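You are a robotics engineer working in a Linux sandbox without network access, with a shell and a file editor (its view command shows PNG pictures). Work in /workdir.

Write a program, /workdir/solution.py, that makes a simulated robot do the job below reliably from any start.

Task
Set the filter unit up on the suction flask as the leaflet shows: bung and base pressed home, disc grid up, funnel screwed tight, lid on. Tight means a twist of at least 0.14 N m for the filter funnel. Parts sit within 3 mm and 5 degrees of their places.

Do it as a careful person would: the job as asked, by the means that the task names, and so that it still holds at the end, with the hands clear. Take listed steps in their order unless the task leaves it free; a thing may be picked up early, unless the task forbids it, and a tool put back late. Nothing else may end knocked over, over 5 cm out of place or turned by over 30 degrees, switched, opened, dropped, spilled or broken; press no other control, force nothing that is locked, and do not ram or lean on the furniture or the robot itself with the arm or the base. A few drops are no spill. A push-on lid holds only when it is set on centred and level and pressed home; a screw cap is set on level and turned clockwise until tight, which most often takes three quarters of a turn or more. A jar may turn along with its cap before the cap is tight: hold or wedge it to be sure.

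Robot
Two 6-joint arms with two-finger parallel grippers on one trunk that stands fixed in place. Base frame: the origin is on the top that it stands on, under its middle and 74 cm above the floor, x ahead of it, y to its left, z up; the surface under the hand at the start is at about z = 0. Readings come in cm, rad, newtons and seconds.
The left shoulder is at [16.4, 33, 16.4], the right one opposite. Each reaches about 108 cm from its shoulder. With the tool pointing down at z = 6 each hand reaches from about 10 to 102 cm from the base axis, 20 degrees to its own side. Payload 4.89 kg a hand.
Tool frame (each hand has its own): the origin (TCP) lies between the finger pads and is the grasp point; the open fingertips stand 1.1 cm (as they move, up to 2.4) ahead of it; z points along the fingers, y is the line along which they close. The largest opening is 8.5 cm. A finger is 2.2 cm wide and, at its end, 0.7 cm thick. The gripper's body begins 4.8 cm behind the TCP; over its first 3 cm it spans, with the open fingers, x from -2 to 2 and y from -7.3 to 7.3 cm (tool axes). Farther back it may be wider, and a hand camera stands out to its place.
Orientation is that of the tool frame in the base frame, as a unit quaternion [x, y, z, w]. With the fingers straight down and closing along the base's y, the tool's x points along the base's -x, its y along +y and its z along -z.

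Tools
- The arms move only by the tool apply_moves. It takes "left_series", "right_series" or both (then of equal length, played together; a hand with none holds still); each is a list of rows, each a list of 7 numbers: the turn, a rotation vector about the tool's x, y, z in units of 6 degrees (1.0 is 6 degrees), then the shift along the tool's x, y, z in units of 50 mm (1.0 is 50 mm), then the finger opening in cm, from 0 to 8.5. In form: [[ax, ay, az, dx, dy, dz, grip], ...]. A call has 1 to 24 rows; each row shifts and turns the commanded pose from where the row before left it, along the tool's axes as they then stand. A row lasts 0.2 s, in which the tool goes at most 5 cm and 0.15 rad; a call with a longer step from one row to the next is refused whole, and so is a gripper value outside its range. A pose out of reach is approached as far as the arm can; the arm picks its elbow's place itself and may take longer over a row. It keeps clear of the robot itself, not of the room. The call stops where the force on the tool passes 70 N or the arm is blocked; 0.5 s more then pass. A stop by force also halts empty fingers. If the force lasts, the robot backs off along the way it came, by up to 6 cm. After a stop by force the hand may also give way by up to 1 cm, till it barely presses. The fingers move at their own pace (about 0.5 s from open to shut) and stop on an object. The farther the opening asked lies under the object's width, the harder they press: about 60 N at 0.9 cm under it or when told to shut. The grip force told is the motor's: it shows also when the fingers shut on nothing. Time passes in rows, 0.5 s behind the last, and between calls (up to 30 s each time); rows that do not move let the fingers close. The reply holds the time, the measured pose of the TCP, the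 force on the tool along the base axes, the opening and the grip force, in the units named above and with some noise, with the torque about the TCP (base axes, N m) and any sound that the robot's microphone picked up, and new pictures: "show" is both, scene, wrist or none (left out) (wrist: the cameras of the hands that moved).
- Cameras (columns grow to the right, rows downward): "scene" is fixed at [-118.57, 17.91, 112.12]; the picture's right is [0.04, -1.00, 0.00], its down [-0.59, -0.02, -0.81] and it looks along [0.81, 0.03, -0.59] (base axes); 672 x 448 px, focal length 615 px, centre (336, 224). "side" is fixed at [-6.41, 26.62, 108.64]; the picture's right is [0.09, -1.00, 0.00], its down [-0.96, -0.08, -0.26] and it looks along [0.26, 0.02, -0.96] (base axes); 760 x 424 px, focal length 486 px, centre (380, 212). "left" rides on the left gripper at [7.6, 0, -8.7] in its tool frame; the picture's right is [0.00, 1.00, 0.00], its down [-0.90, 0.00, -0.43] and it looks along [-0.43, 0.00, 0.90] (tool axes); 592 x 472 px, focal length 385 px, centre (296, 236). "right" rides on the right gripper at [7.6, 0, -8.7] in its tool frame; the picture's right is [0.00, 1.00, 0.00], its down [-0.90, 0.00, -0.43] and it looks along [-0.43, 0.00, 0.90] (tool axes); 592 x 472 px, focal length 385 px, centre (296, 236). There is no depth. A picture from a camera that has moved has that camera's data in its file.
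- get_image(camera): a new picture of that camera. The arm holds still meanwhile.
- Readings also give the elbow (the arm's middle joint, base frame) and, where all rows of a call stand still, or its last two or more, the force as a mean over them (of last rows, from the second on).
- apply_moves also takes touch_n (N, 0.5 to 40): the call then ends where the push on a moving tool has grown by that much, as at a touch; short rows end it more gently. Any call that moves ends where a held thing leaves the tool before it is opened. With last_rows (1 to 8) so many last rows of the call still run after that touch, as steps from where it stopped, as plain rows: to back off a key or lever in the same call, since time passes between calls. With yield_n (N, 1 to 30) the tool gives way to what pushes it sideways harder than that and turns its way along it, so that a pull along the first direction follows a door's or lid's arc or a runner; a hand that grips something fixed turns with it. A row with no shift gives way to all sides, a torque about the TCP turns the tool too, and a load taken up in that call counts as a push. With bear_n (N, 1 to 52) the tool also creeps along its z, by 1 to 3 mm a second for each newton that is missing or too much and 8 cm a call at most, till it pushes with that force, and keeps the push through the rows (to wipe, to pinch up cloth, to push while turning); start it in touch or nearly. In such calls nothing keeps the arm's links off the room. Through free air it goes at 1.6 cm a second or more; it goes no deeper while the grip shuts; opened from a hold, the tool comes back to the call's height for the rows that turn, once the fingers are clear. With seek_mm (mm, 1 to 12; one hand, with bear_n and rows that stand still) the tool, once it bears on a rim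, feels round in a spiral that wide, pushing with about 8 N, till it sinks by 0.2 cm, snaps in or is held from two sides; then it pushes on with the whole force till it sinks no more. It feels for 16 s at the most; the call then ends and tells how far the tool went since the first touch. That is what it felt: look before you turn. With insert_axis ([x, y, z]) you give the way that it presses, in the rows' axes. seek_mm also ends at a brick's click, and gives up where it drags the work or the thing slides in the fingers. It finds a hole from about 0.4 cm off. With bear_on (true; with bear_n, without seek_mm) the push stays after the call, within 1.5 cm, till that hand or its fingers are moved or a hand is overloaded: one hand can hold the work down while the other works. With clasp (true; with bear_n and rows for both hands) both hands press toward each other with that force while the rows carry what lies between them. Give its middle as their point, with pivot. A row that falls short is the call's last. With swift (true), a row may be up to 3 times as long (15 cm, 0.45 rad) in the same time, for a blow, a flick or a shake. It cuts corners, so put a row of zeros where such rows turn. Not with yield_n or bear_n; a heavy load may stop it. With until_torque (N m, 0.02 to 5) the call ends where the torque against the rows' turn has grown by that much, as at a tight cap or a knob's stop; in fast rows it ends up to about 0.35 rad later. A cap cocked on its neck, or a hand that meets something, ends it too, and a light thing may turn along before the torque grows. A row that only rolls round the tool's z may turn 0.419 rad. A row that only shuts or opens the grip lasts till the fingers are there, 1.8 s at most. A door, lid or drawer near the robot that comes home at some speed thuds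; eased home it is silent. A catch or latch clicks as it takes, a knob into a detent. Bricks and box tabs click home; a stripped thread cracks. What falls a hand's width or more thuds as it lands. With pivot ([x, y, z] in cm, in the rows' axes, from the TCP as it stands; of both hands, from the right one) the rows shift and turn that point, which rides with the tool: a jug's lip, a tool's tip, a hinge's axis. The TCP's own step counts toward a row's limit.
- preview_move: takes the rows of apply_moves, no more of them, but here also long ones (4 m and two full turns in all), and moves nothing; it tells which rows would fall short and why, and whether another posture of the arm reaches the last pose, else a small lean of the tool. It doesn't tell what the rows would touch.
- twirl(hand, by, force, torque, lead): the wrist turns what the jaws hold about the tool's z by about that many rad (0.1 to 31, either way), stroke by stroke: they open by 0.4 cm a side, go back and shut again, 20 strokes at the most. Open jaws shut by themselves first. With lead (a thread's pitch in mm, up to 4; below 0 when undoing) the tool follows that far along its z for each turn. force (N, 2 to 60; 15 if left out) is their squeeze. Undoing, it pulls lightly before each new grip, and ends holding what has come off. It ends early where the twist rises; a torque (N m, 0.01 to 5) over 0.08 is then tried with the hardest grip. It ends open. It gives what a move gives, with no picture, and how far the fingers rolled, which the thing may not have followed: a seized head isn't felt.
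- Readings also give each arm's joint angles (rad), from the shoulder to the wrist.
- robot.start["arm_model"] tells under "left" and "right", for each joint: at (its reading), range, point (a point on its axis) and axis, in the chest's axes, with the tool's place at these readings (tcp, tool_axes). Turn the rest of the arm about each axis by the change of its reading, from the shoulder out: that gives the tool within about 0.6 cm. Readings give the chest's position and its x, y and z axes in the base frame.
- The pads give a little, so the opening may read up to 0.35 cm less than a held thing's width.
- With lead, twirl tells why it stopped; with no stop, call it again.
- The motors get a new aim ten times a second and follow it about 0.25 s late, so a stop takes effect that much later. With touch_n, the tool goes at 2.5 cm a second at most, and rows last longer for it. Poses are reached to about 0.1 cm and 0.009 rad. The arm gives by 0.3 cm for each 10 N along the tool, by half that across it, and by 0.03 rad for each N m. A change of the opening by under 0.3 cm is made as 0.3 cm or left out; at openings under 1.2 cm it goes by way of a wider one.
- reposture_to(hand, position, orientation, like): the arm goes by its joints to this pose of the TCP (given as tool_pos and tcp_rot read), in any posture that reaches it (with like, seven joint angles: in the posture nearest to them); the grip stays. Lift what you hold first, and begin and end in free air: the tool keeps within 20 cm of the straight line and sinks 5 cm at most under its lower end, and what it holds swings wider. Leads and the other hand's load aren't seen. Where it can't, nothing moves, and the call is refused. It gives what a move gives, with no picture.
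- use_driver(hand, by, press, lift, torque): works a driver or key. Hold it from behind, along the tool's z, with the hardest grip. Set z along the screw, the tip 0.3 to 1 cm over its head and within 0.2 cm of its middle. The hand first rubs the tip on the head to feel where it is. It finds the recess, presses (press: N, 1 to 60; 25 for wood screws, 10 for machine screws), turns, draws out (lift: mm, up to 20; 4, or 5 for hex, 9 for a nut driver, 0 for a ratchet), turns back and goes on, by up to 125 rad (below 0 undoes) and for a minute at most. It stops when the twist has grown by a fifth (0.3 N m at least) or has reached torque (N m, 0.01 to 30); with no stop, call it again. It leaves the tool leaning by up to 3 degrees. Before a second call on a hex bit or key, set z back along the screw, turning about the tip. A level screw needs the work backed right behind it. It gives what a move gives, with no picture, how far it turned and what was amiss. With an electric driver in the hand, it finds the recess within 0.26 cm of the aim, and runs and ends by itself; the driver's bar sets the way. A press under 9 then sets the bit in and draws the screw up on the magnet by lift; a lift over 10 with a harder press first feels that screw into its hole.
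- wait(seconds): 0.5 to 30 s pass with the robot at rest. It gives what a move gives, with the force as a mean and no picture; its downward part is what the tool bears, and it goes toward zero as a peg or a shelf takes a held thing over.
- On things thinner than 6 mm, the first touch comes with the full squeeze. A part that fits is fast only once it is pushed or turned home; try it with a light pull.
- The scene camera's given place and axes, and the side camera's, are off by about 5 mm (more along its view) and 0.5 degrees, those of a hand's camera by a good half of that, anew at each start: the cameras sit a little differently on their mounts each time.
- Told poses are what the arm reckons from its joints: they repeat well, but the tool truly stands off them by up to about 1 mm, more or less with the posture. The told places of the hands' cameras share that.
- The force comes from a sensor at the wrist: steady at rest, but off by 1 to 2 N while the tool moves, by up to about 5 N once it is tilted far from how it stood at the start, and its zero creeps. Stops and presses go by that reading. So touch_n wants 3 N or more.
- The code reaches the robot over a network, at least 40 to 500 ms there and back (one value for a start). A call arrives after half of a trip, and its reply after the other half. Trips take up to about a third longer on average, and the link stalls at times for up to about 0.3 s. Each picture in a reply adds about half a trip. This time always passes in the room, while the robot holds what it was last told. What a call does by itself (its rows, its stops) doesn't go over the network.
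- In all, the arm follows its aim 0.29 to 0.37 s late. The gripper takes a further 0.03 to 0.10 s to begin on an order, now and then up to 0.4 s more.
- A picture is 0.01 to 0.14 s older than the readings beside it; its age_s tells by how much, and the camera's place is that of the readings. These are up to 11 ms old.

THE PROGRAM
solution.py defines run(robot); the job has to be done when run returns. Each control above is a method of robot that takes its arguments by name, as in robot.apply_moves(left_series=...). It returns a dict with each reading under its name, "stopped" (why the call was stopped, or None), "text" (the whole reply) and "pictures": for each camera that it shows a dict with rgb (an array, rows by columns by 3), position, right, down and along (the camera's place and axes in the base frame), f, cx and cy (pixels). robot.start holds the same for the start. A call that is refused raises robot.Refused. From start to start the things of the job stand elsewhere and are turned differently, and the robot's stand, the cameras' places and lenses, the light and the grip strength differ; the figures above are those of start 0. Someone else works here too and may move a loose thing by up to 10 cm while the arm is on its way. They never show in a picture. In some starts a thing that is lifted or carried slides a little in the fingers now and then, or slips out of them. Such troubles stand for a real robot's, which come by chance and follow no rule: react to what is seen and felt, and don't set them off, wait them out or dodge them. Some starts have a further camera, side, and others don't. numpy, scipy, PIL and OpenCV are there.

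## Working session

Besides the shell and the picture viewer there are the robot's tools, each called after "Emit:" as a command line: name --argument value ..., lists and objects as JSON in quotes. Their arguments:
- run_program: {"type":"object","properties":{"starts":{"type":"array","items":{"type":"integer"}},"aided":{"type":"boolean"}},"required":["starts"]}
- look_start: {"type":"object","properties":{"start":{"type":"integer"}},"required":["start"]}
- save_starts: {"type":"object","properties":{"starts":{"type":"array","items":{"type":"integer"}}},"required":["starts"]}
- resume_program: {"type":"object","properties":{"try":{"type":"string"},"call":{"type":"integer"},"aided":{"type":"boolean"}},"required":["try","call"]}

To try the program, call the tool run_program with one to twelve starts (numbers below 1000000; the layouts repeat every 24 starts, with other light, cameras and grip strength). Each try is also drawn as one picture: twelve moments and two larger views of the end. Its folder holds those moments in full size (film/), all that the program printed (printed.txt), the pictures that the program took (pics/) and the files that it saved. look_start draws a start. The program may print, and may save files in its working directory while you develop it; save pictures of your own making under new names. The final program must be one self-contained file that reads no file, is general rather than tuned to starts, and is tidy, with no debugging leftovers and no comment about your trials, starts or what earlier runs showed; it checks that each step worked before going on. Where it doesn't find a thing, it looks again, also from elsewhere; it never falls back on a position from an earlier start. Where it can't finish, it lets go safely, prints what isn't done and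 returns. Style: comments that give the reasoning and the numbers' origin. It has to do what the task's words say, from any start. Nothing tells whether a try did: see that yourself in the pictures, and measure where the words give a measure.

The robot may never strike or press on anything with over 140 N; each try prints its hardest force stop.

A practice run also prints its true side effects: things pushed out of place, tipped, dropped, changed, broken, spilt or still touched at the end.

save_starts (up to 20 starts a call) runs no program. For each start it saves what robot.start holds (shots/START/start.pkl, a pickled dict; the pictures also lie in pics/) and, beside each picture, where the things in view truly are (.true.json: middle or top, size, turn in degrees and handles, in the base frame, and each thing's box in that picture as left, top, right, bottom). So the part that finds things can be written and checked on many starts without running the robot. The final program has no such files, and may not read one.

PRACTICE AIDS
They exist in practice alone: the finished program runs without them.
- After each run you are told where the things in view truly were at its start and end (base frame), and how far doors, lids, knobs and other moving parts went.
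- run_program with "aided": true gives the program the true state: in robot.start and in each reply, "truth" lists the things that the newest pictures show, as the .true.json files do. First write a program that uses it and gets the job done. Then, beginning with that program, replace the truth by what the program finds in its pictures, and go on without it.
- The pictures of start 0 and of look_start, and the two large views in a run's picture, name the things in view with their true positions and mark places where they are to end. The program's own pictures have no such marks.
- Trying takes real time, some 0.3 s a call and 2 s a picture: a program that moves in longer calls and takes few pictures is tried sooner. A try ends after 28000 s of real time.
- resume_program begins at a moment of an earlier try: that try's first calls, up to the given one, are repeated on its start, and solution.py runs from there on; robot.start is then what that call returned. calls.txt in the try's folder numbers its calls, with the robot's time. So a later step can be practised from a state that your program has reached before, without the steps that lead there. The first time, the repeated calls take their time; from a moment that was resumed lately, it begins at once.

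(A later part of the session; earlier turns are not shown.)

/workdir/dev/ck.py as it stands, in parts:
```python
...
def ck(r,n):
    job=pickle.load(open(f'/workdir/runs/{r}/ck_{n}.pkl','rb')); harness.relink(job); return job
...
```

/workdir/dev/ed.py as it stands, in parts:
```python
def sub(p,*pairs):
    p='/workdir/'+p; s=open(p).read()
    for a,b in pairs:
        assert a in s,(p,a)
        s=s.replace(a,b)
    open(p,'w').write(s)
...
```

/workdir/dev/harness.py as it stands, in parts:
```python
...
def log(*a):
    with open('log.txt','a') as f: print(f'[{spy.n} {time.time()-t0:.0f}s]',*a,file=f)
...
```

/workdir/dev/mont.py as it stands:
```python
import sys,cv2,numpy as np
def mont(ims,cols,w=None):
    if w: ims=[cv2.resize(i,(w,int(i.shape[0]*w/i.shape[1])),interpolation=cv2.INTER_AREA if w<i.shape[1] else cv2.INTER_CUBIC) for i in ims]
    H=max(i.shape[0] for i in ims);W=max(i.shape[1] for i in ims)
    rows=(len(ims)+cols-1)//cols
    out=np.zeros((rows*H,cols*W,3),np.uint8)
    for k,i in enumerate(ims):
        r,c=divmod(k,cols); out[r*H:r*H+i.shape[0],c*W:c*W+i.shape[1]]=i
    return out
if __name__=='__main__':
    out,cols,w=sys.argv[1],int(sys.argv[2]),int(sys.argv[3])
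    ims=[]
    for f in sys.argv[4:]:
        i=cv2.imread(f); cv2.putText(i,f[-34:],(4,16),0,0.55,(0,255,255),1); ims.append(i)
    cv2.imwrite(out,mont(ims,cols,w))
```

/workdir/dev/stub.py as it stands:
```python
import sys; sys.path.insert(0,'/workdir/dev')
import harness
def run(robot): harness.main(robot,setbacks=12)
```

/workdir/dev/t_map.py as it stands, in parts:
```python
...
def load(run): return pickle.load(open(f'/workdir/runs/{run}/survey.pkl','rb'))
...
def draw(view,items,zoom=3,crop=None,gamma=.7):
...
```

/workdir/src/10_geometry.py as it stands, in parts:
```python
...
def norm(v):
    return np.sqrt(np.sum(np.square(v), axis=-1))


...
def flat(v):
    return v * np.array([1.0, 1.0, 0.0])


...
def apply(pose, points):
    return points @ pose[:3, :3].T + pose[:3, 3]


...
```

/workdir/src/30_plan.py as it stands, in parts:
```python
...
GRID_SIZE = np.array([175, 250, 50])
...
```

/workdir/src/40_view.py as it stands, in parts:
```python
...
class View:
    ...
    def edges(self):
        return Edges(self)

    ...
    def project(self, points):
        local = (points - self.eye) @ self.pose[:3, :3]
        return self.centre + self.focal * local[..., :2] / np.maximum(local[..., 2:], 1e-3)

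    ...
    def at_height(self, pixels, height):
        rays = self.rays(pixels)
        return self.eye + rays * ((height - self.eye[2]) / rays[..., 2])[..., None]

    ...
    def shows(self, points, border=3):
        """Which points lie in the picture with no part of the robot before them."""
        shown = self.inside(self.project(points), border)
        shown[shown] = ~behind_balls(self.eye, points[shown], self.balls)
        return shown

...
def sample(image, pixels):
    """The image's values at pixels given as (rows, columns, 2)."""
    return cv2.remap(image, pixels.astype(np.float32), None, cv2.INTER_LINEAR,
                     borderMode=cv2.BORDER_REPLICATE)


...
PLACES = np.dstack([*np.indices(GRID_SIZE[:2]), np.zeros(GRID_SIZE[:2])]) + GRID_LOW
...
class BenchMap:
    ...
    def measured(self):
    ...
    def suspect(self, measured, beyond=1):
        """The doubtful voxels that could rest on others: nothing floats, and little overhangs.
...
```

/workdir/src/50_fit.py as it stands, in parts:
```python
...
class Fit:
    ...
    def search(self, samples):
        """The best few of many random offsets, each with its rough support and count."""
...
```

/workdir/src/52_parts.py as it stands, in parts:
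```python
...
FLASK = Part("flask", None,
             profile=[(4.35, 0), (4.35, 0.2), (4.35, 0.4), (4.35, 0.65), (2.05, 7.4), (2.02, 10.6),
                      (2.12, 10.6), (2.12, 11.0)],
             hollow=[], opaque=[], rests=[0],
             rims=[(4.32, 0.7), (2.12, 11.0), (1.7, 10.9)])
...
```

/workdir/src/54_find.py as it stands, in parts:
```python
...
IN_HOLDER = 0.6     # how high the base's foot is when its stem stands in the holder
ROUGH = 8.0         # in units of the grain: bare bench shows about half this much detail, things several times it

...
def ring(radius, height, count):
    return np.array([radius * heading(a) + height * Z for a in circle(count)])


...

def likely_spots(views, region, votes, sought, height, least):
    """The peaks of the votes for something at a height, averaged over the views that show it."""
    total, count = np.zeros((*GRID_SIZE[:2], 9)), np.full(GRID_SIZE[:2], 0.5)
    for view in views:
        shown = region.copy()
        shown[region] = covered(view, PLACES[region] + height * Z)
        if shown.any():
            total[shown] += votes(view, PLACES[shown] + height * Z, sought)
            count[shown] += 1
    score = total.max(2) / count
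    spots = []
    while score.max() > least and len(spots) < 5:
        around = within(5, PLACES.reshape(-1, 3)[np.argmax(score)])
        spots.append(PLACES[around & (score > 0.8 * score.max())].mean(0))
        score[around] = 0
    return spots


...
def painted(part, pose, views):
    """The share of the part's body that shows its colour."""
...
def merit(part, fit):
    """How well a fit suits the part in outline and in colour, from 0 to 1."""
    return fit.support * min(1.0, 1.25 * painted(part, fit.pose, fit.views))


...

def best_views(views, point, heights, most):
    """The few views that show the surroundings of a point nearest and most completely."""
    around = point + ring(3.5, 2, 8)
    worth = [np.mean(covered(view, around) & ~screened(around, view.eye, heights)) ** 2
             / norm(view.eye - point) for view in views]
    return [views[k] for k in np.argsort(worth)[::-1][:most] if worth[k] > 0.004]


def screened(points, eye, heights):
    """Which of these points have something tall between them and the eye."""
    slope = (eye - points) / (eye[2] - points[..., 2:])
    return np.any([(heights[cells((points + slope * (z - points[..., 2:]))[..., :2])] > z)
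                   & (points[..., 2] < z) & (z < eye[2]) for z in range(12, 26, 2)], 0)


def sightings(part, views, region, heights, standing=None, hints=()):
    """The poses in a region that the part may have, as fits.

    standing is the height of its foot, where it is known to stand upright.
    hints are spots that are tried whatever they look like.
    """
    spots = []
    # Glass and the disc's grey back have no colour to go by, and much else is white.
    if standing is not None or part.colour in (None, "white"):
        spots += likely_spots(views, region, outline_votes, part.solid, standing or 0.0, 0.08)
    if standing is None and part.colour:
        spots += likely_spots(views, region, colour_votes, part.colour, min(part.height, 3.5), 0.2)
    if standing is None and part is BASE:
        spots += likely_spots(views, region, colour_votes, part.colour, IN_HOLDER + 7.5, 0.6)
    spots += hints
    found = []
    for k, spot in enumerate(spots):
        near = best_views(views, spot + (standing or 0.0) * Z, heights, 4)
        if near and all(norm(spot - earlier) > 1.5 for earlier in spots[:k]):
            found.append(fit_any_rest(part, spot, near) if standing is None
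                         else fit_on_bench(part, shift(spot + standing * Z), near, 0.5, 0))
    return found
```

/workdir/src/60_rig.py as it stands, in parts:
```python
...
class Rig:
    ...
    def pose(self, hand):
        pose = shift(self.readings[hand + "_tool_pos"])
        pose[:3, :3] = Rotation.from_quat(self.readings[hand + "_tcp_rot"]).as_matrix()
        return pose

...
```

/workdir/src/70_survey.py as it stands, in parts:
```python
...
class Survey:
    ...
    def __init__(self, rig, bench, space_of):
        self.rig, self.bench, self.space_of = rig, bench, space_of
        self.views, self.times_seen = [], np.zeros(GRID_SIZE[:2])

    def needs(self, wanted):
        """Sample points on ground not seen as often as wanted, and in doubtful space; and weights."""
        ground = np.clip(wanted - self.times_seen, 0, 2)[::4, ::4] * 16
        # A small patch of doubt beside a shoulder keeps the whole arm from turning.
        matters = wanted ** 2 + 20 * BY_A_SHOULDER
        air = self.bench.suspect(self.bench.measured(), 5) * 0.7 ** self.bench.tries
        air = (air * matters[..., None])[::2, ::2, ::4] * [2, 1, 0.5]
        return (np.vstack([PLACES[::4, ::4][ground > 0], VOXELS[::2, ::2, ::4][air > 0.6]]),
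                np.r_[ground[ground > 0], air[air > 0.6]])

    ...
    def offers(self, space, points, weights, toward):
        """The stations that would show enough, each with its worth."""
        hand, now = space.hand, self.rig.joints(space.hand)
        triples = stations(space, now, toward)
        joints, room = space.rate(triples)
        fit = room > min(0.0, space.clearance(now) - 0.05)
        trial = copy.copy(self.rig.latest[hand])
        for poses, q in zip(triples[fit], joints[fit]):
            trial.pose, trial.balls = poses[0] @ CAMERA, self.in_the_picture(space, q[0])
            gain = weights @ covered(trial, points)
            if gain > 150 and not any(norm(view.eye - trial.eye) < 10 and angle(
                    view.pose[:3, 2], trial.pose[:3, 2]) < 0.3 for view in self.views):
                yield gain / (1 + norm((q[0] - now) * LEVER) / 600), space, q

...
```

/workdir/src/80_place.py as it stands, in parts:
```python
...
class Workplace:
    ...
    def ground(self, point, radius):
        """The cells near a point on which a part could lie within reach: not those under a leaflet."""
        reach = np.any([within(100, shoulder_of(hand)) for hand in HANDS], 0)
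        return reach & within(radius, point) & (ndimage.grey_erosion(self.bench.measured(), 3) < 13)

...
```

View /workdir/v/l10.png

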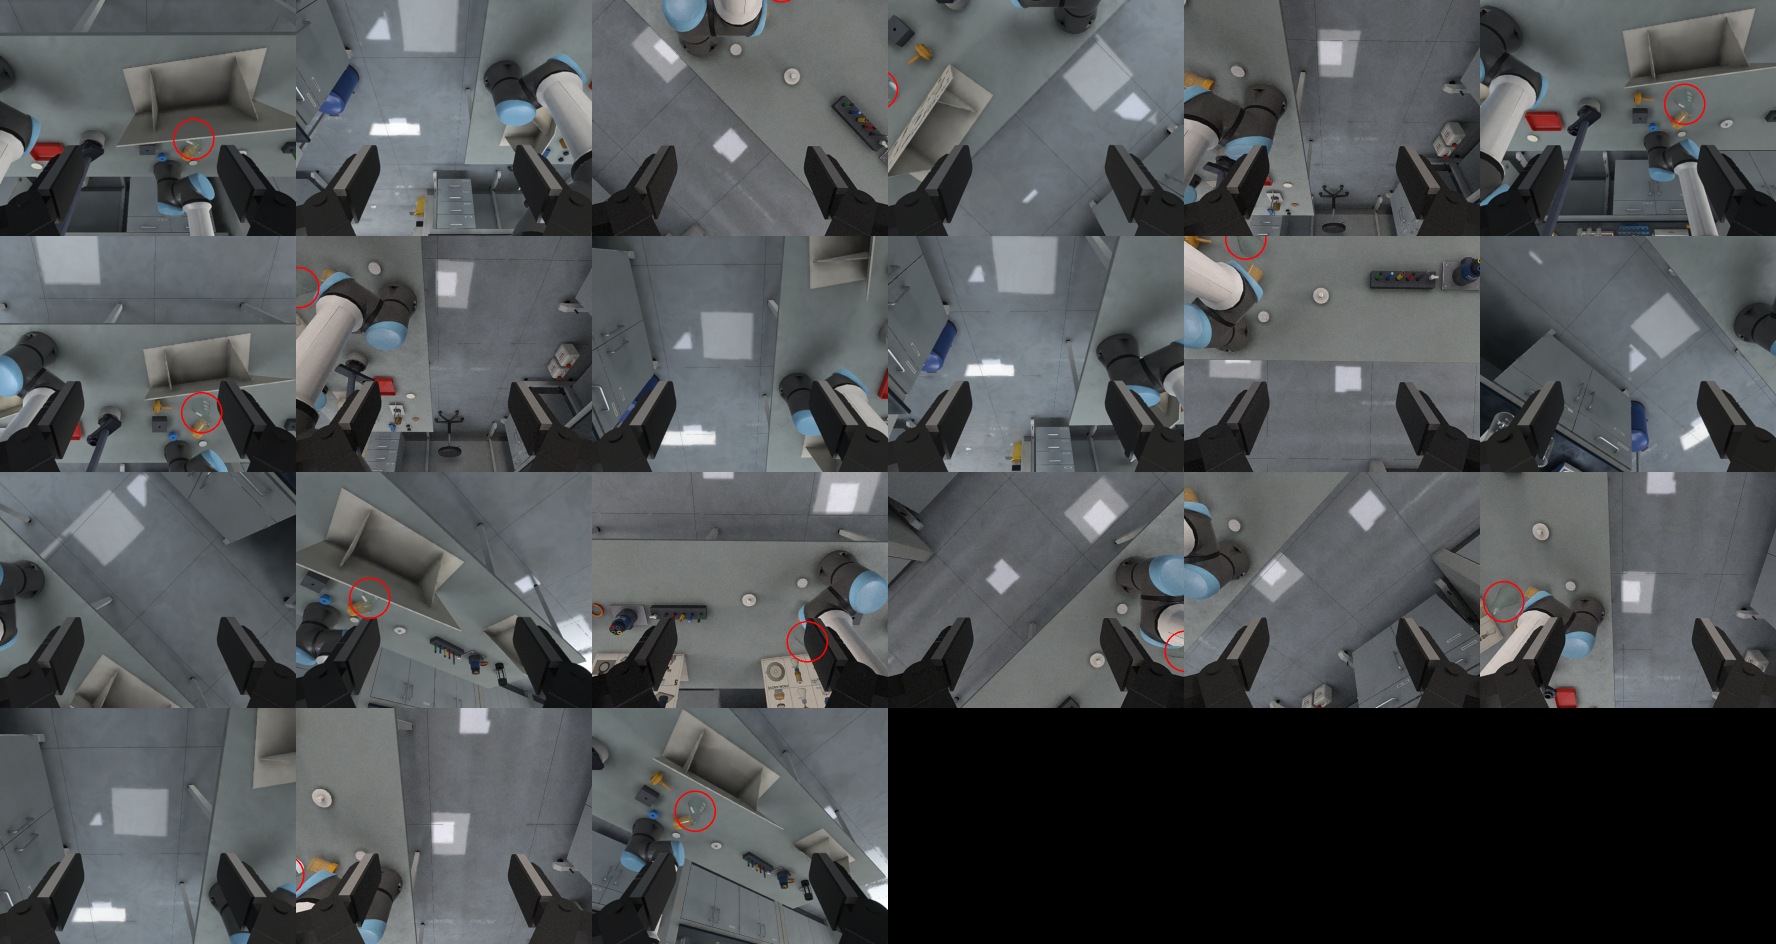

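```bash
cd /workdir && ls runs/*/sv_*.pkl | wc -l; for r in runs/0[67]*_start*; do if [ -f $r/log.txt ] && [ -f $r/ck_0.pkl ]; then n=${r##*start}; x=$(grep -m2 "spot flask" $r/log.txt | awk '{printf "%s%s ", substr($5,1,1),$6}'); m=$(grep -B1 -m2 "spot flask" $r/log.txt | grep sightings | tail -1 | awk '{print $4}' | tr -d '[(,'); echo "$((n%24)) ${r#runs/} $x $m"; fi; done | sort -n | awk '{a[$1]=a[$1]" | "substr($2,1,3)"_"substr($2,10)" "$3" "$4" "$5} END{for(k=0;k<24;k++) print k":"a[k]}'; grep -n "covered(" src/*.py
```

```text
410
0: | 061_120 T2 T2 0.53 | 065_144 T1 T2 0.56 | 072_168 T2 T3 0.61
1: | 061_121 T2 T2 0.37 | 065_145 T2 T2 0.46
2: | 061_122 T1 T1 0.4 | 070_146 F1 T2 0.22
3: | 061_123 T1 T1 0.55 | 070_147 T2 T1 0.54 | 071_147 T2 T2 0.6
4: | 061_124 T2 T2 0.62 | 070_148 T2 T1 0.5 | 072_172 T4 T3 0.5
5: | 061_125 T2 T2 0.67 | 070_149 T2 T1 0.55 | 076_1013 T2 T2 0.58
6: | 062_126 T2 T4 0.37 | 070_150 T2 T3 0.47 | 072_174 T2 T1 0.53
7: | 062_127 T3 T1 0.63 | 070_151 T3 T2 0.36 | 072_175 T2 T2 0.39 | 076_1015 T3 T2 0.53
8: | 062_128 T3 T2 0.5
9: | 062_129 T1 T1 0.41 | 070_153 T3 T2 0.5
10: | 062_130 T2 T2 0.41 | 070_154 T2 T2 0.36 | 076_1018 F0 F0 0.08
11: | 062_131 T1 T2 0.53 | 070_155 T1 T2 0.51
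12: | 062_132 T3 T3 0.54 | 070_156 T2 T2 0.48
13: | 062_133 T2 T1 0.43 | 071_157 T2 T1 0.57
14: | 062_134 T1 T1 0.41 | 071_158 T2 T2 0.47
15: | 065_135 T4 T3 0.46 | 071_159 T3 T2 0.43
16: | 065_136 T3 T3 0.52 | 071_160 T1 T3 0.56 | 072_184 T2 T3 0.55
17: | 065_137 T3 T3 0.44 | 071_161 T1 T1 0.35 | 076_1025 T2 T2 0.43
18: | 061_114 T4 T3 0.55 | 065_138 T2 T3 0.43 | 071_162 T2 T2 0.47
19: | 061_115 T1 T2 0.47 | 065_139 T4 T3 0.59 | 071_163 T3 T2 0.48 | 072_187 T2 T3 0.6
20: | 061_116 T2 T1 0.36 | 065_140 T2 T3 0.54 | 071_164 T3 T3 0.53 | 072_116 T2 T2 0.37 | 072_164 T2 T3 0.54
21: | 061_117 T4 T2 0.54 | 065_141 T2 T1 0.49 | 071_165 T1 T3 0.55
22: | 061_118 T2 T2 0.35 | 062_118 T3 T2 0.36 | 065_142 T3 T5 0.47 | 072_166 T2 T1 0.59
23: | 061_119 T3 T3 0.32 | 065_143 T4 T2 0.53 | 072_167 T1 T2 0.45
src/54_find.py:56:        shown[region] = covered(view, PLACES[region] + height * Z)
src/54_find.py:75:        least = np.where(covered(view, PLACES + Z), np.fmin(least, shown), least)
src/54_find.py:164:    worth = [np.mean(covered(view, around) & ~screened(around, view.eye, heights)) ** 2
src/70_survey.py:9:def covered(view, points):
src/70_survey.py:97:            gain = weights @ covered(trial, points)
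src/70_survey.py:117:                self.times_seen += covered(views[0], PLACES)
```

```bash
cd /workdir/dev && cat lib.py | head -20; cat > t_far.py <<'E'
from ck import *
import lib,glob,re,sys
from multiprocessing import Pool
def one(r):
    out=[]
    cks=sorted(int(re.search(r'ck_(\d+)',f)[1]) for f in glob.glob(f'/workdir/runs/{r}/ck_*'))
    if len(cks)<2 or cks[0]: return ''
    try: job=ck(r,cks[1])
    except Exception as e: return ''
    pl=job.place; H=pl.bench.measured()
    svs=sorted(int(re.search(r'sv_(\d+)',f)[1]) for f in glob.glob(f'/workdir/runs/{r}/sv_*'))
    for n in svs[:1] if '1018' not in r else svs[:-1]:
        V,F,T=pickle.load(open(f'/workdir/runs/{r}/sv_{n}.pkl','rb'))
        if 'suction flask' not in T: continue
        p=np.array(T['suction flask']['centre']); focus=F[0].at_height(F[0].centre,8.) 
        reg=pl.ground(focus,75)
        for far in (85,105):
            lib.covered=lambda view,points: view.shows(points,25)&(norm(points-view.eye)<far)
            fits=lib.sightings(FLASK,V,reg,H,0.0)
            t=max([(f.merit,len(f.views)) for f in fits if norm(flat(f.pose[:3,3]-p))<1.5],default=(0,0)); f=max([(f.merit,len(f.views)) for f in fits if norm(flat(f.pose[:3,3]-p))>=1.5],default=(0,0))
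            out.append('%.2f/%d %.2f/%d'%(*t,*f))
    return r+' '+' | '.join(out)
if __name__=='__main__':
    R=[f.split('/')[-1] for f in sorted(glob.glob('/workdir/runs/07[0-26]_start*'))]
    with Pool(2) as P:
        for s in P.imap(one,R):
            if s: print(s,flush=True)
E
nproc; time python3 t_far.py
```

```text
import glob as _g
for _f in sorted(_g.glob('/workdir/src/*.py')):
    exec(compile(open(_f).read(),_f,'exec'),globals())
2
070_start146 0.11/4 0.10/2 | 0.11/4 0.25/1
070_start147 0.55/2 0.20/1 | 0.50/3 0.05/4
070_start148 0.65/1 0.24/1 | 0.65/1 0.10/2
070_start149 0.50/3 0.18/3 | 0.50/3 0.11/4
070_start150 0.49/3 0.19/2 | 0.49/3 0.19/2
070_start151 0.32/4 0.15/2 | 0.32/4 0.15/2
070_start153 0.46/4 0.28/1 | 0.47/4 0.29/2
070_start154 0.36/2 0.12/2 | 0.36/2 0.12/3
070_start155 0.36/4 0.07/3 | 0.36/4 0.07/3
070_start156 0.47/4 0.08/1 | 0.47/4 0.08/1
071_start147 0.56/2 0.17/2 | 0.53/3 0.07/3
071_start157 0.57/4 0.20/1 | 0.57/4 0.26/2
071_start158 0.48/4 0.28/1 | 0.48/4 0.28/1
071_start159 0.43/3 0.19/2 | 0.43/3 0.19/2
071_start160 0.52/3 0.08/2 | 0.52/3 0.01/3
071_start161 0.39/4 0.10/2 | 0.39/4 0.12/1
071_start162 0.43/4 0.13/1 | 0.43/4 0.13/1
071_start163 0.50/3 0.24/1 | 0.50/3 0.24/1
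071_start164 0.48/3 0.28/1 | 0.41/4 0.28/1
071_start165 0.52/2 0.09/2 | 0.52/2 0.24/2
072_start116 0.46/3 0.12/2 | 0.46/4 0.12/2
072_start164 0.49/3 0.28/1 | 0.42/4 0.28/1
072_start166 0.56/4 0.19/1 | 0.56/4 0.05/3
072_start167 0.40/4 0.02/1 | 0.40/4 0.02/1
072_start168 0.65/2 0.23/1 | 0.65/2 0.23/1
072_start172 0.50/2 0.20/2 | 0.50/2 0.20/2
072_start174 0.53/2 0.17/2 | 0.53/2 0.23/2
072_start175 0.41/4 0.12/3 | 0.41/4 0.14/1
072_start184 0.55/3 0.26/2 | 0.55/3 0.26/2
072_start187 0.67/2 0.15/2 | 0.67/2 0.15/2
076_start1013 0.58/3 0.13/1 | 0.58/3 0.14/1
076_start1015 0.52/3 0.39/1 | 0.52/3 0.39/1
076_start1018 0.00/0 0.07/1 | 0.00/0 0.07/1 | 0.00/0 0.16/1 | 0.00/0 0.08/1 | 0.00/0 0.17/1 | 0.39/4 0.05/1 | 0.00/0 0.26/1 | 0.00/0 0.26/1 | 0.48/2 0.27/1 | 0.48/2 0.10/1 | 0.51/1 0.28/1 | 0.51/1 0.22/1 | 0.30/4 0.11/2 | 0.30/4 0.22/1
076_start1025 0.48/4 0.18/1 | 0.48/4 0.18/1
real	1m33.768s
user	2m44.555s
sys	0m2.106s
```

```bash
cd /workdir/dev && grep -n "def draw" -A14 t_map.py; cat > t_far2.py <<'E'
from ck import *
import lib,glob,re,sys
from t_map import draw
from mont import mont
from multiprocessing import Pool
def one(r):
    out=[]
    cks=sorted(int(re.search(r'ck_(\d+)',f)[1]) for f in glob.glob(f'/workdir/runs/{r}/ck_*'))
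    if len(cks)<2 or cks[0]: return []
    job=ck(r,cks[1]); pl=job.place; H=pl.bench.measured()
    svs=sorted(int(re.search(r'sv_(\d+)',f)[1]) for f in glob.glob(f'/workdir/runs/{r}/sv_*'))
    for n in svs[:1] if '1018' not in r else svs[3:-2]:
        V,F,T=pickle.load(open(f'/workdir/runs/{r}/sv_{n}.pkl','rb'))
        if 'suction flask' not in T: continue
        p=np.array(T['suction flask']['centre']); focus=F[0].at_height(F[0].centre,8.) 
        for f in lib.sightings(FLASK,V,pl.ground(focus,75),H,0.0):
            true=norm(flat(f.pose[:3,3]-p))<1.5
            if f.merit>.19 and not true or true and f.merit<.33:
                for v in f.views[:4 if true else 1]:
                    im=cv2.resize(draw(v,[f],2,30),(200,200)); cv2.putText(im,'%s %s %.2f %d,%d'%(r[9:],'T' if true else 'F',f.merit,*f.pose[:2,3]),(2,14),0,.45,(0,0,255)); out.append(im)
    return out
if __name__=='__main__':
    R=[f.split('/')[-1] for f in sorted(glob.glob('/workdir/runs/07[0-26]_start*'))]
    with Pool(2) as P: I=sum(P.map(one,R),[])
    cv2.imwrite('/workdir/v/false_flasks.png',mont(I,8))
E
python3 t_far2.py
```

```text
28:def draw(view,items,zoom=3,crop=None,gamma=.7):
29-    im=np.clip(255*(view.rgb[...,::-1]/255.)**gamma,0,255).astype(np.uint8); im=cv2.resize(im,None,fx=zoom,fy=zoom,interpolation=cv2.INTER_CUBIC); allp=[]
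30-    for f in items:
31-        for v,pts,px,n in f.outlines(f.offset):
32-            if v is not view: continue
33-            m,c=v.edges.nearest(px,n,1.5); allp.append(px)
34-            for p,mm,cc in zip(px,m,c): cv2.circle(im,tuple(np.rint(((p+.5)*zoom-.5)*16).astype(int).tolist()),14,(0,255,0) if abs(mm)<1 and cc>.4 else (0,0,255),-1,cv2.LINE_AA,4)
35-    if crop and allp:
36-        p=np.vstack(allp); c=(p.min(0)+p.max(0))/2; r=max(p.max(0)-p.min(0))/2+crop
37-        im=cv2.getRectSubPix(im,(int(2*r*zoom),)*2,tuple(float(x) for x in np.rint(c*zoom)))
38-    return im
39-def shot_view(s):
40-    class R: start=dict(s['read'],pictures={})
41-    rig=Rig(R); v=View(s['hand'],np.ascontiguousarray(s['rgb']),frame(s['position'],s['along'],s['right']),s['f'],np.array([s['cx'],s['cy']])-.5,rig.balls())
42-    v.tag=s['tag']; v.T=s['truth']; v.rig=rig; return v
```

View /workdir/v/false_flasks.png

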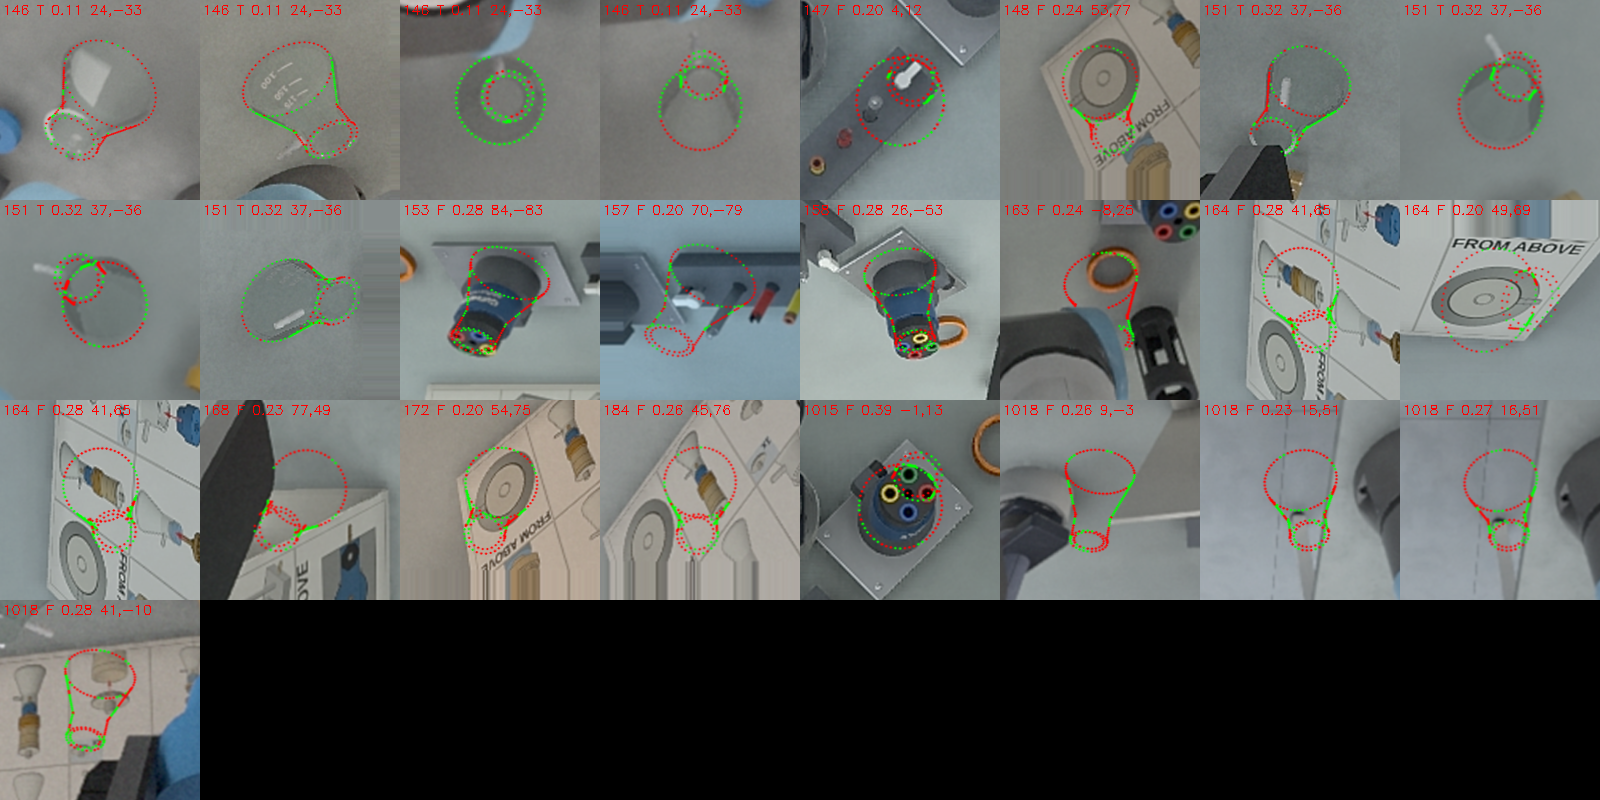

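```bash
cd /workdir/dev && sed -n '/^class Fit/,/^def refit/p' ../src/50_fit.py; cat > t_far3.py <<'E'
from ck import *
import lib,glob,re,sys
from multiprocessing import Pool
lib.covered=lambda view,points: view.shows(points,25)&(norm(points-view.eye)<105)
BODY=np.vstack([ring(k*(r0+r1),z0+t*(z1-z0),10) for (r0,z0),(r1,z1) in FLASK.walls if z1-z0>1 for k in(.2,.4) for t in(.5,)])
def glass(f):
    o=[]
    for v in f.views:
        P=apply(f.pose,BODY); L=np.log(sample(v.edges.smooth,v.project(P)[None])[0][v.shows(P)]+8)
        o.append(np.abs(L-np.median(L,0)).max(1))
    o=np.concatenate(o); return [(o<t).mean() for t in(.1,.15,.2)]
def one(r):
    out=[]
    cks=sorted(int(re.search(r'ck_(\d+)',f)[1]) for f in glob.glob(f'/workdir/runs/{r}/ck_*'))
    if len(cks)<2 or cks[0]: return []
    try: job=ck(r,cks[1])
    except Exception: return []
    pl=job.place; H=pl.bench.measured()
    svs=sorted(int(re.search(r'sv_(\d+)',f)[1]) for f in glob.glob(f'/workdir/runs/{r}/sv_*'))
    for n in svs[:2] if '1018' not in r else svs[:-1]:
        V,F,T=pickle.load(open(f'/workdir/runs/{r}/sv_{n}.pkl','rb'))
        if 'suction flask' not in T: continue
        p=np.array(T['suction flask']['centre']); focus=F[0].at_height(F[0].centre,8.) 
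        for f in lib.sightings(FLASK,V,pl.ground(focus,75),H,0.0):
            true=norm(flat(f.pose[:3,3]-p))<1.5
            out.append((r,n,true,f.merit,f.support,len(f.views),norm(flat(f.pose[:3,3]-focus)),*glass(f),f.count))
    return out
if __name__=='__main__':
    print(FLASK.walls,len(BODY))
    R=[f.split('/')[-1] for f in sorted(glob.glob('/workdir/runs/0[67]?_start*'))]
    with Pool(2) as P: I=sum(P.map(one,R,1),[])
    pickle.dump(I,open('/tmp/far3.pkl','wb'))
E
time python3 t_far3.py; python3 - <<'E'
import pickle,numpy as np
np.set_printoptions(precision=2,suppress=True,linewidth=150)
I=pickle.load(open('/tmp/far3.pkl','rb')); A=np.array([i[2:] for i in I],float); T=A[:,0]>0
print(len(set(i[:2] for i in I)),T.sum()); print(np.percentile(A[T],[0,2,10,50,90,100],axis=0))
for i in I:
    if (i[2] and (i[3]<.31 or i[8]<.75)) or (not i[2] and i[3]>.19): print(i[0],i[1],i[2],np.array(i[3:]))
E
```

```text
class Fit:
    """The pose of a shape that suits the views best, near a guess.

    spread tells how far the guess may be off: three shifts along the axes of
    the frame about, then three turns round them; 0 holds one fixed. others are
    the (solid, pose) pairs that may hide it. support is the share of the
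    outline that lies on edges, and count how many of its points show.
    """

    def __init__(self, shape, guess, about, spread, views, others=(), samples=1500, polish=True):
        self.shape, self.guess, self.about = shape, guess, about
        self.spread, self.views, self.others = np.array(spread, float), views, others
        results = self.search(samples)
        if polish:
            results = [self.refine(start) for start in [np.zeros(6)] + [r[2] for r in results]]
        self.support, self.count, self.offset = max(
            results, key=lambda result: result[0] - 0.003 * np.sum(result[2] ** 2))
        self.pose = self.motion(self.offset) @ guess

    def motion(self, offsets):
        """The moves that offsets stand for; these are counted in spreads."""
        twists = offsets * self.spread
        local = np.tile(np.eye(4), twists.shape[:-1] + (1, 1))
        local[..., :3, :3] = Rotation.from_rotvec(twists[..., 3:]).as_matrix()
        local[..., :3, 3] = twists[..., :3]
        return self.about @ local @ inv(self.about)

    def outlines(self, offset):
        """For each view: the points that show, their pixels and their normals."""
        pose = self.motion(offset) @ self.guess
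        for view in self.views:
            points, tangents = self.shape.outline(apply(inv(pose), view.eye))
            points, tangents = apply(pose, points), tangents @ pose[:3, :3].T
            shown = view.shows(points) & ~view.hidden(points, [*self.others, *view.held])
            if shown.any():
                pixels = view.project(points[shown])
                along = unit(view.project((points + 0.05 * tangents)[shown]) - pixels)
                yield view, points[shown], pixels, along[:, ::-1] * [1, -1]

    @staticmethod
    def moved(view, motions, points):
        return view.project(points @ motions[:, :3, :3].transpose(0, 2, 1) + motions[:, None, :3, 3])

    def search(self, samples):
        """The best few of many random offsets, each with its rough support and count."""
        offsets = np.random.default_rng(0).uniform(-2, 2, (samples, 6)) * (self.spread > 0)
        motions, score, count = self.motion(offsets), np.zeros(samples), 0
        for view, points, _, normals in self.outlines(np.zeros(6)):
            some = slice(None, None, len(points) // 120 + 1)
            for k in range(0, samples, 500):
                pixels = self.moved(view, motions[k:k + 500], points[some])
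                score[k:k + 500] += view.edges.agreement(pixels, normals[some]).mean(1) * len(points)
            count += len(points)
        results = []
        for _ in range(3):
            best = np.argmax(score)
            results.append((score[best] / max(count, 20), count, offsets[best]))
            score[norm(offsets - offsets[best]) < 0.5] = -count
        return results

    def refine(self, offset):
        """Gauss-Newton steps onto the nearest edges, looking less far each time."""
        for reach in (3.0, 2.5, 2.0, 1.5, 1.2, 1.0, 1.0):
            matrix, pull, hits = np.eye(6), -offset, []
            nudges = self.motion(offset + 0.01 * np.eye(6)) @ inv(self.motion(offset))
            for view, points, pixels, normals in self.outlines(offset):
                slopes = np.sum((self.moved(view, nudges, points) - pixels) * normals, 2) / 0.01
                misses, clear = view.edges.nearest(pixels, normals, reach)
                aligned = view.edges.agreement((pixels + misses[:, None] * normals)[None], normals)[0]
                weights = clear * (aligned > 0) / (1 + (misses / (0.7 * reach)) ** 2) ** 2
                # Neighbouring points err together, so that each counts as good to only 2 px.
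                matrix += slopes * weights @ slopes.T / 4
                pull = pull + slopes @ (weights * misses) / 4
                hits += list(np.clip(1.5 * aligned, 0, 1) * clear * (np.abs(misses) < 1.3))
            offset = offset + np.linalg.solve(matrix, pull)
        return sum(hits) / max(len(hits), 20), len(hits), offset


def refit(solid, guess, about, close, wide, views, others):
[((4.35, 0.65), (2.05, 7.4)), ((2.05, 7.4), (2.02, 10.6)), ((2.12, 10.6), (2.12, 11.0))] 40
137 134
[[  1.     0.11   0.3    1.     1.57   0.51   0.58   0.61 170.  ]
 [  1.     0.31   0.33   2.     2.1    0.64   0.69   0.74 256.  ]
 [  1.     0.36   0.38   2.     4.43   0.73   0.78   0.84 340.  ]
 [  1.     0.48   0.49   4.    13.32   0.85   0.91   0.95 594.  ]
 [  1.     0.59   0.6    4.    26.48   0.95   0.97   0.99 680.  ]
 [  1.     0.68   0.68   4.    38.19   1.     1.     1.   680.  ]]
061_start114 50 False [  0.23   0.28   1.    62.53   0.65   0.72   0.8  170.  ]
061_start119 49 False [  0.2    0.26   1.    73.59   0.43   0.65   0.68 136.  ]
061_start123 76 True [  0.55   0.59   3.    28.23   0.71   0.74   0.82 468.  ]
062_start118 51 False [  0.23   0.39   2.    40.32   0.3    0.34   0.46 340.  ]
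062_start126 81 False [  0.24   0.36   1.    50.08   0.82   0.88   0.93 128.  ]
062_start128 51 False [  0.2    0.27   2.    42.35   0.45   0.53   0.6  340.  ]
062_start131 49 False [  0.21   0.33   2.    67.73   0.03   0.1    0.24 340.  ]
062_start131 88 False [  0.19   0.31   4.    67.79   0.02   0.09   0.22 614.  ]
062_start132 50 False [  0.2    0.38   1.    51.95   0.28   0.38   0.5  170.  ]
062_start132 50 False [  0.28   0.33   1.    57.32   0.4    0.53   0.62 143.  ]
062_start132 91 False [  0.2    0.36   2.    54.5    0.66   0.71   0.79 340.  ]
062_start133 89 False [  0.19   0.31   1.    74.46   0.1    0.23   0.4  112.  ]
062_start134 49 True [  0.31   0.31   3.    22.71   0.87   0.93   0.94 468.  ]
065_start135 49 False [  0.23   0.26   2.    66.28   0.68   0.79   0.86 273.  ]
065_start135 81 False [  0.19   0.26   2.    65.92   0.7    0.8    0.86 281.  ]
065_start136 50 False [  0.3    0.47   1.    54.75   0.55   0.55   0.68 168.  ]
065_start136 70 False [  0.3    0.47   1.    54.75   0.55   0.55   0.65 168.  ]
065_start136 70 False [  0.22   0.22   1.    49.4    0.5    0.55   0.57 170.  ]
065_start137 50 False [  0.35   0.4    1.    41.7    0.68   0.72   0.75 151.  ]
065_start137 102 False [  0.24   0.29   2.    42.11   0.75   0.84   0.86 319.  ]
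065_start138 49 False [  0.32   0.34   1.    66.75   0.4    0.55   0.78 170.  ]
065_start138 91 False [  0.38   0.46   1.    73.76   0.59   0.83   0.86 105.  ]
065_start138 91 False [  0.26   0.32   1.    67.     0.38   0.55   0.7  170.  ]
065_start139 48 True [  0.68   0.68   3.    29.42   0.6    0.69   0.83 288.  ]
065_start140 82 False [  0.23   0.27   1.    55.54   0.55   0.55   0.57 165.  ]
065_start141 49 True [  0.49   0.49   3.    19.51   0.51   0.58   0.61 393.  ]
065_start141 83 True [  0.48   0.48   4.    19.5    0.65   0.7    0.73 503.  ]
065_start141 83 False [  0.23   0.24   1.    70.72   0.07   0.07   0.23 170.  ]
065_start143 103 False [  0.26   0.34   1.    55.88   0.74   0.74   0.77 114.  ]
070_start146 50 True [  0.11   0.38   4.     2.3    0.82   0.88   0.92 591.  ]
070_start146 50 False [  0.25   0.33   1.    63.57   0.28   0.53   0.7  170.  ]
070_start146 102 True [  0.22   0.36   4.     2.28   0.81   0.89   0.93 634.  ]
070_start146 102 False [  0.26   0.32   1.    63.32   0.35   0.57   0.68 170.  ]
070_start147 76 False [  0.24   0.3    1.    51.56   0.62   0.71   0.82 140.  ]
070_start150 91 False [  0.23   0.25   2.    71.03   0.39   0.45   0.46 309.  ]
070_start151 75 False [  0.19   0.3    1.    61.52   0.47   0.68   0.71 138.  ]
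070_start153 49 False [  0.29   0.35   2.    65.9    0.05   0.17   0.27 266.  ]
070_start153 102 False [  0.29   0.34   2.    65.9    0.05   0.14   0.27 266.  ]
070_start156 84 False [  0.24   0.24   2.    39.96   0.61   0.78   0.81 246.  ]
071_start147 81 False [  0.24   0.32   1.    51.51   0.71   0.76   0.79 132.  ]
071_start157 50 False [  0.26   0.3    2.    33.03   0.88   0.88   0.92 258.  ]
071_start158 48 False [  0.28   0.32   1.    73.91   0.03   0.03   0.15 170.  ]
071_start158 81 False [  0.2    0.34   2.    74.3    0.04   0.09   0.14 298.  ]
071_start158 81 False [  0.23   0.28   1.    46.57   0.95   0.95   1.   130.  ]
071_start160 82 False [  0.25   0.4    1.    61.09   0.25   0.65   0.7  170.  ]
071_start161 97 False [  0.21   0.25   1.    71.07   0.36   0.51   0.56 138.  ]
071_start163 49 False [  0.24   0.28   1.    73.44   0.5    0.61   0.67 103.  ]
071_start164 49 False [  0.28   0.46   1.    50.83   0.75   0.78   0.78 170.  ]
071_start164 49 False [  0.2    0.38   1.    52.51   0.35   0.47   0.75 170.  ]
071_start164 101 True [  0.53   0.59   4.     9.46   0.71   0.73   0.75 680.  ]
071_start164 101 False [  0.21   0.41   2.    50.74   0.76   0.79   0.8  340.  ]
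071_start165 49 False [  0.24   0.3    2.    45.65   0.25   0.39   0.72 299.  ]
071_start165 83 False [  0.27   0.43   1.    70.02   0.05   0.15   0.15 167.  ]
072_start164 49 False [  0.28   0.45   1.    50.67   0.72   0.78   0.8  170.  ]
072_start166 82 False [  0.2    0.36   2.    38.18   0.53   0.68   0.89 340.  ]
072_start168 50 False [  0.23   0.36   1.    64.47   0.75   0.85   0.88 151.  ]
072_start168 104 False [  0.23   0.37   1.    64.45   0.75   0.88   0.93 151.  ]
072_start172 49 False [  0.2    0.34   2.    29.57   0.3    0.62   0.76 340.  ]
072_start172 88 False [  0.24   0.39   1.    45.56   0.7    0.75   0.88 170.  ]
072_start174 49 False [  0.23   0.39   2.    49.73   0.75   0.81   0.85 292.  ]
072_start184 49 False [  0.26   0.4    2.    62.83   0.75   0.78   0.78 340.  ]
072_start184 78 False [  0.22   0.4    2.    62.88   0.74   0.78   0.78 340.  ]
072_start184 78 False [  0.2    0.24   1.    67.08   0.07   0.12   0.15 170.  ]
072_start184 78 False [ 0.21  0.39  1.   71.05  0.24  0.31  0.72 94.  ]
072_start187 82 True [  0.6    0.6    4.    21.68   0.64   0.71   0.79 535.  ]
076_start1013 49 True [  0.58   0.58   3.    24.26   0.66   0.68   0.74 308.  ]
076_start1013 101 True [  0.58   0.58   3.    24.29   0.66   0.68   0.74 307.  ]
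076_start1015 48 False [  0.39   0.47   1.    61.17   0.23   0.3    0.35 170.  ]
076_start1015 81 False [  0.26   0.38   2.    73.09   0.86   0.89   0.89 330.  ]
076_start1018 174 False [  0.26   0.26   1.    20.82   0.68   0.8    0.88 170.  ]
076_start1018 241 False [  0.22   0.35   1.    73.05   0.85   0.95   1.   170.  ]
076_start1018 287 True [  0.3    0.3    4.    15.96   0.88   0.92   0.95 680.  ]
076_start1018 287 False [  0.22   0.35   1.    73.05   0.85   0.95   1.   170.  ]
numpy/_core/fromnumeric.py:3860: RuntimeWarning: Mean of empty slice.
  return _methods._mean(a, axis=axis, dtype=dtype,
numpy/_core/_methods.py:136: RuntimeWarning: invalid value encountered in divide
  ret = um.true_divide(
/workdir/dev/t_far3.py:11: RuntimeWarning: Mean of empty slice.
  o=np.concatenate(o); return [(o<t).mean() for t in(.1,.15,.2)]
numpy/_core/_methods.py:144: RuntimeWarning: invalid value encountered in scalar divide
  ret = ret.dtype.type(ret / rcount)

real	3m46.029s
user	6m38.957s
sys	0m3.807s
```

```bash
cd /workdir/dev && python3 - <<'E'
import pickle,numpy as np
np.set_printoptions(precision=2,suppress=True,linewidth=170)
I=pickle.load(open('/tmp/far3.pkl','rb')); A=np.nan_to_num(np.array([i[2:] for i in I],float)); T=A[:,0]>0
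_,m,s,n,d,g1,g15,g2,c=A.T; b=m/np.maximum(s,1e-6)/1.25
print(np.bincount(n[T].astype(int)), np.sort(b[T])[:8], np.percentile(b[~T],[25,50,75,90]))
def rep(name,x): print(f'{name:28s}',np.sort(x[T])[:6],np.sort(x[~T])[::-1][:8],(x[~T]>.2).sum())
v=np.minimum(1,(c/450))**.5
rep('now',m); rep('views',m*v); rep('views glass',m*v*np.minimum(1,g1/.75)); rep('glass',m*np.minimum(1,g1/.75))
rep('nviews',m*np.minimum(1,(n+1)/4))
for k in(.2,.3,.4,1): rep(f'barb+{k} views glass',s*np.minimum(1,k+b)*v*np.minimum(1,g1/.75))
for k in(.2,.3,.4,1): rep(f'barb+{k} views',s*np.minimum(1,k+b)*v)
E
grep -n "FLASK" ../src/90_job.py | head -40
```

```text
[ 0  2 14 38 80] [0.24 0.48 0.53 0.59 0.61 0.62 0.63 0.65] [0.14 0.23 0.36 0.51]
now                          [0.11 0.22 0.3  0.31 0.32 0.32] [0.39 0.38 0.35 0.32 0.3  0.3  0.29 0.29] 51
views                        [0.11 0.22 0.27 0.3  0.31 0.31] [0.24 0.23 0.22 0.22 0.22 0.2  0.2  0.2 ] 7
views glass                  [0.11 0.22 0.27 0.3  0.31 0.31] [0.23 0.22 0.2  0.2  0.19 0.19 0.18 0.18] 3
glass                        [0.11 0.22 0.3  0.31 0.32 0.32] [0.31 0.3  0.28 0.27 0.26 0.26 0.26 0.26] 24
nviews                       [0.11 0.22 0.25 0.27 0.27 0.3 ] [0.22 0.21 0.2  0.2  0.19 0.19 0.19 0.19] 2
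barb+0.2 views glass         [0.17 0.25 0.27 0.3  0.31 0.31] [0.25 0.25 0.22 0.22 0.21 0.21 0.2  0.19] 7
barb+0.3 views glass         [0.21 0.27 0.28 0.3  0.31 0.31] [0.28 0.28 0.26 0.25 0.24 0.24 0.22 0.22] 13
barb+0.4 views glass         [0.24 0.27 0.3  0.31 0.31 0.31] [0.32 0.31 0.29 0.29 0.27 0.25 0.25 0.24] 21
barb+1 views glass           [0.27 0.3  0.31 0.31 0.31 0.31] [0.4  0.36 0.35 0.34 0.34 0.33 0.33 0.32] 140
barb+0.2 views               [0.17 0.25 0.27 0.3  0.31 0.31] [0.25 0.25 0.25 0.23 0.23 0.23 0.22 0.22] 18
barb+0.3 views               [0.21 0.27 0.28 0.3  0.31 0.31] [0.28 0.28 0.28 0.26 0.26 0.26 0.25 0.25] 36
barb+0.4 views               [0.24 0.27 0.3  0.31 0.31 0.31] [0.32 0.31 0.3  0.29 0.29 0.29 0.28 0.27] 74
barb+1 views                 [0.27 0.3  0.31 0.31 0.31 0.32] [0.41 0.39 0.36 0.36 0.35 0.35 0.34 0.34] 270
61:                and norm(flat(place.last_seen[part] - place.last_seen[FLASK])) < 12):
62:            place.note(part, shift(flat(place.last_seen[FLASK]) + SEATS[part].loose * Z))
69:        if FLASK not in place.poses:
70:            self.locate(FLASK)
168:        move = removal(self.planner(FLASK), part)
182:        planner = self.planner(FLASK)
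186:                if FLASK in self.out_of_reach:
188:                self.look_afresh(FLASK)
195:        place.park(OTHER[hand], [place.last_seen[FLASK]])
196:        if not (self.find(hand, FLASK, way.joints) and self.go_to([way])
197:                and place.confirm(FLASK, [place.look(hand)], 0.2)):
199:        self.grip(way, FLASK)
200:        foot, start = place.poses[FLASK][:3, 3], rig.pose(hand)[:3, 3]
202:            rig.move_by(hand, lift_of(FLASK, place.poses[FLASK]) * Z)
250:            self.place.park(OTHER[hand], [self.place.last_seen[FLASK]])
270:        return flat(self.place.last_seen[FLASK]) + SEATS[part].rim * Z
426:                self.place.lose(FLASK)
507:                place.park(hand, [place.last_seen.get(FLASK, np.zeros(3))])
```

```bash
cd /workdir && cat dev/ed.py && python3 - <<'E'
import sys; sys.path.insert(0,'dev')
from ed import sub
sub('src/54_find.py',
('''def likely_spots(views, region, votes, sought, height, least):''','''def likely_spots(views, region, votes, sought, height, least, farthest=CLEAR_SIGHT):'''),
('''covered(view, PLACES[region] + height * Z)''','''covered(view, PLACES[region] + height * Z, farthest)'''),
('''def best_views(views, point, heights, most):''','''def best_views(views, point, heights, most, farthest):'''),
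('''np.mean(covered(view, around) &''','''np.mean(covered(view, around, farthest) &'''),
('''    spots = []
    # Glass and''','''    spots, farthest = [], CLEAR_SIGHT + 20 * (part is FLASK)      # that is twice as large as the others
    # Glass and'''),
('''standing or 0.0, 0.08)''','''standing or 0.0, 0.08, farthest)'''),
('''heights, 4)''','''heights, 4, farthest)'''),
('''ROUGH = 8.0 ''','''CLEAR_SIGHT = 85.0  # from this far, the smallest part is 20 px wide
ROUGH = 8.0 '''),
('''    return fit.support * min(1.0, 1.25 * painted(part, fit.pose, fit.views))
''','''    worth = fit.support * min(1.0, 1.25 * painted(part, fit.pose, fit.views))
    if part is FLASK:
        # Clutter can pass for its faint outline in one far view, but hardly in three, or in a near one.
        worth *= min(1.0, (1 + sum(70 / norm(view.eye - fit.pose[:3, 3]) for view in fit.views)) / 4)
    return worth
'''))
sub('src/70_survey.py',
('''def covered(view, points):''','''def covered(view, points, farthest=CLEAR_SIGHT):'''),
('''< 85)''','''< farthest)'''),
('''        trial = copy.copy(self.rig.latest[hand])
        for poses''','''        trial, heights = copy.copy(self.rig.latest[hand]), self.bench.measured()
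        for poses'''),
('''            gain = weights @ covered(trial, points)
''','''            shown = covered(trial, points)
            ground = shown & (points[:, 2] == 0)
            shown[ground] = ~screened(points[ground], trial.eye, heights)
            gain = weights @ shown
'''),
('''        self.views, self.times_seen = [], np.zeros(GRID_SIZE[:2])
''','''        self.views = []
'''),
('''        ground = np.clip(wanted - self.times_seen, 0, 2)[::4, ::4] * 16
''','''        places, heights = PLACES[::4, ::4], self.bench.measured()
        seen = sum(covered(view, places) & ~screened(places, view.eye, heights) for view in self.views)
        ground = np.clip(wanted[::4, ::4] - seen, 0, 2) * 16
'''),
('''self.bench.suspect(self.bench.measured(), 5)''','''self.bench.suspect(heights, 5)'''),
('''np.vstack([PLACES[::4, ::4][ground > 0],''','''np.vstack([places[ground > 0],'''),
('''                self.times_seen += covered(views[0], PLACES)
''',''''''))
E
grep -n "best_views\|times_seen\|^PLACES\|^LEVELS" src/*.py; cd dev; sed -i '/^lib.covered=/d' t_far3.py; time python3 t_far3.py 2>/dev/null; python3 - <<'E'
import pickle,numpy as np
np.set_printoptions(precision=2,suppress=True,linewidth=170)
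I=pickle.load(open('/tmp/far3.pkl','rb')); A=np.nan_to_num(np.array([i[2:] for i in I],float)); T=A[:,0]>0; x=A[:,1]
print(T.sum(),np.sort(x[T])[:10],np.sort(x[~T])[::-1][:10])
for i in I:
    if (i[2] and i[3]<.25) or (not i[2] and i[3]>.19): print(i[0],i[1],i[2],np.array(i[3:]))
E
```

```text
def sub(p,*pairs):
    p='/workdir/'+p; s=open(p).read()
    for a,b in pairs:
        assert a in s,(p,a)
        s=s.replace(a,b)
    open(p,'w').write(s)
def cut(p,a,b,new):
    p='/workdir/'+p; s=open(p).read(); i=s.index(a); j=s.index(b,i) if b else len(s)
    open(p,'w').write(s[:i]+new+s[j:])
src/40_view.py:145:PLACES = np.dstack([*np.indices(GRID_SIZE[:2]), np.zeros(GRID_SIZE[:2])]) + GRID_LOW
src/40_view.py:147:LEVELS = np.arange(9.0, 28.0, 2.0)
src/54_find.py:166:def best_views(views, point, heights, most, farthest):
src/54_find.py:198:        near = best_views(views, spot + (standing or 0.0) * Z, heights, 4, farthest)
[((4.35, 0.65), (2.05, 7.4)), ((2.05, 7.4), (2.02, 10.6)), ((2.12, 10.6), (2.12, 11.0))] 40
134 [0.11 0.22 0.25 0.27 0.29 0.3  0.31 0.32 0.32 0.32] [0.19 0.19 0.19 0.19 0.19 0.18 0.17 0.17 0.16 0.16]
062_start131 88 False [  0.19   0.31   4.    67.79   0.02   0.09   0.22 614.  ]
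065_start138 91 False [  0.19   0.46   1.    73.76   0.59   0.83   0.86 105.  ]
070_start146 50 True [  0.11   0.38   4.     2.3    0.82   0.88   0.92 591.  ]
070_start146 102 True [  0.22   0.36   4.     2.28   0.81   0.89   0.93 634.  ]
076_start1018 241 True [  0.25   0.51   1.    15.99   0.93   0.93   0.95 170.  ]
real	3m41.546s
user	6m39.774s
sys	0m3.841s
```

```bash
cd /workdir && sed -i 's/the smallest part is 20 px wide/the smallest part is about 20 px wide/' src/54_find.py && cp dev/stub.py solution.py
```

```text
(no output)
```

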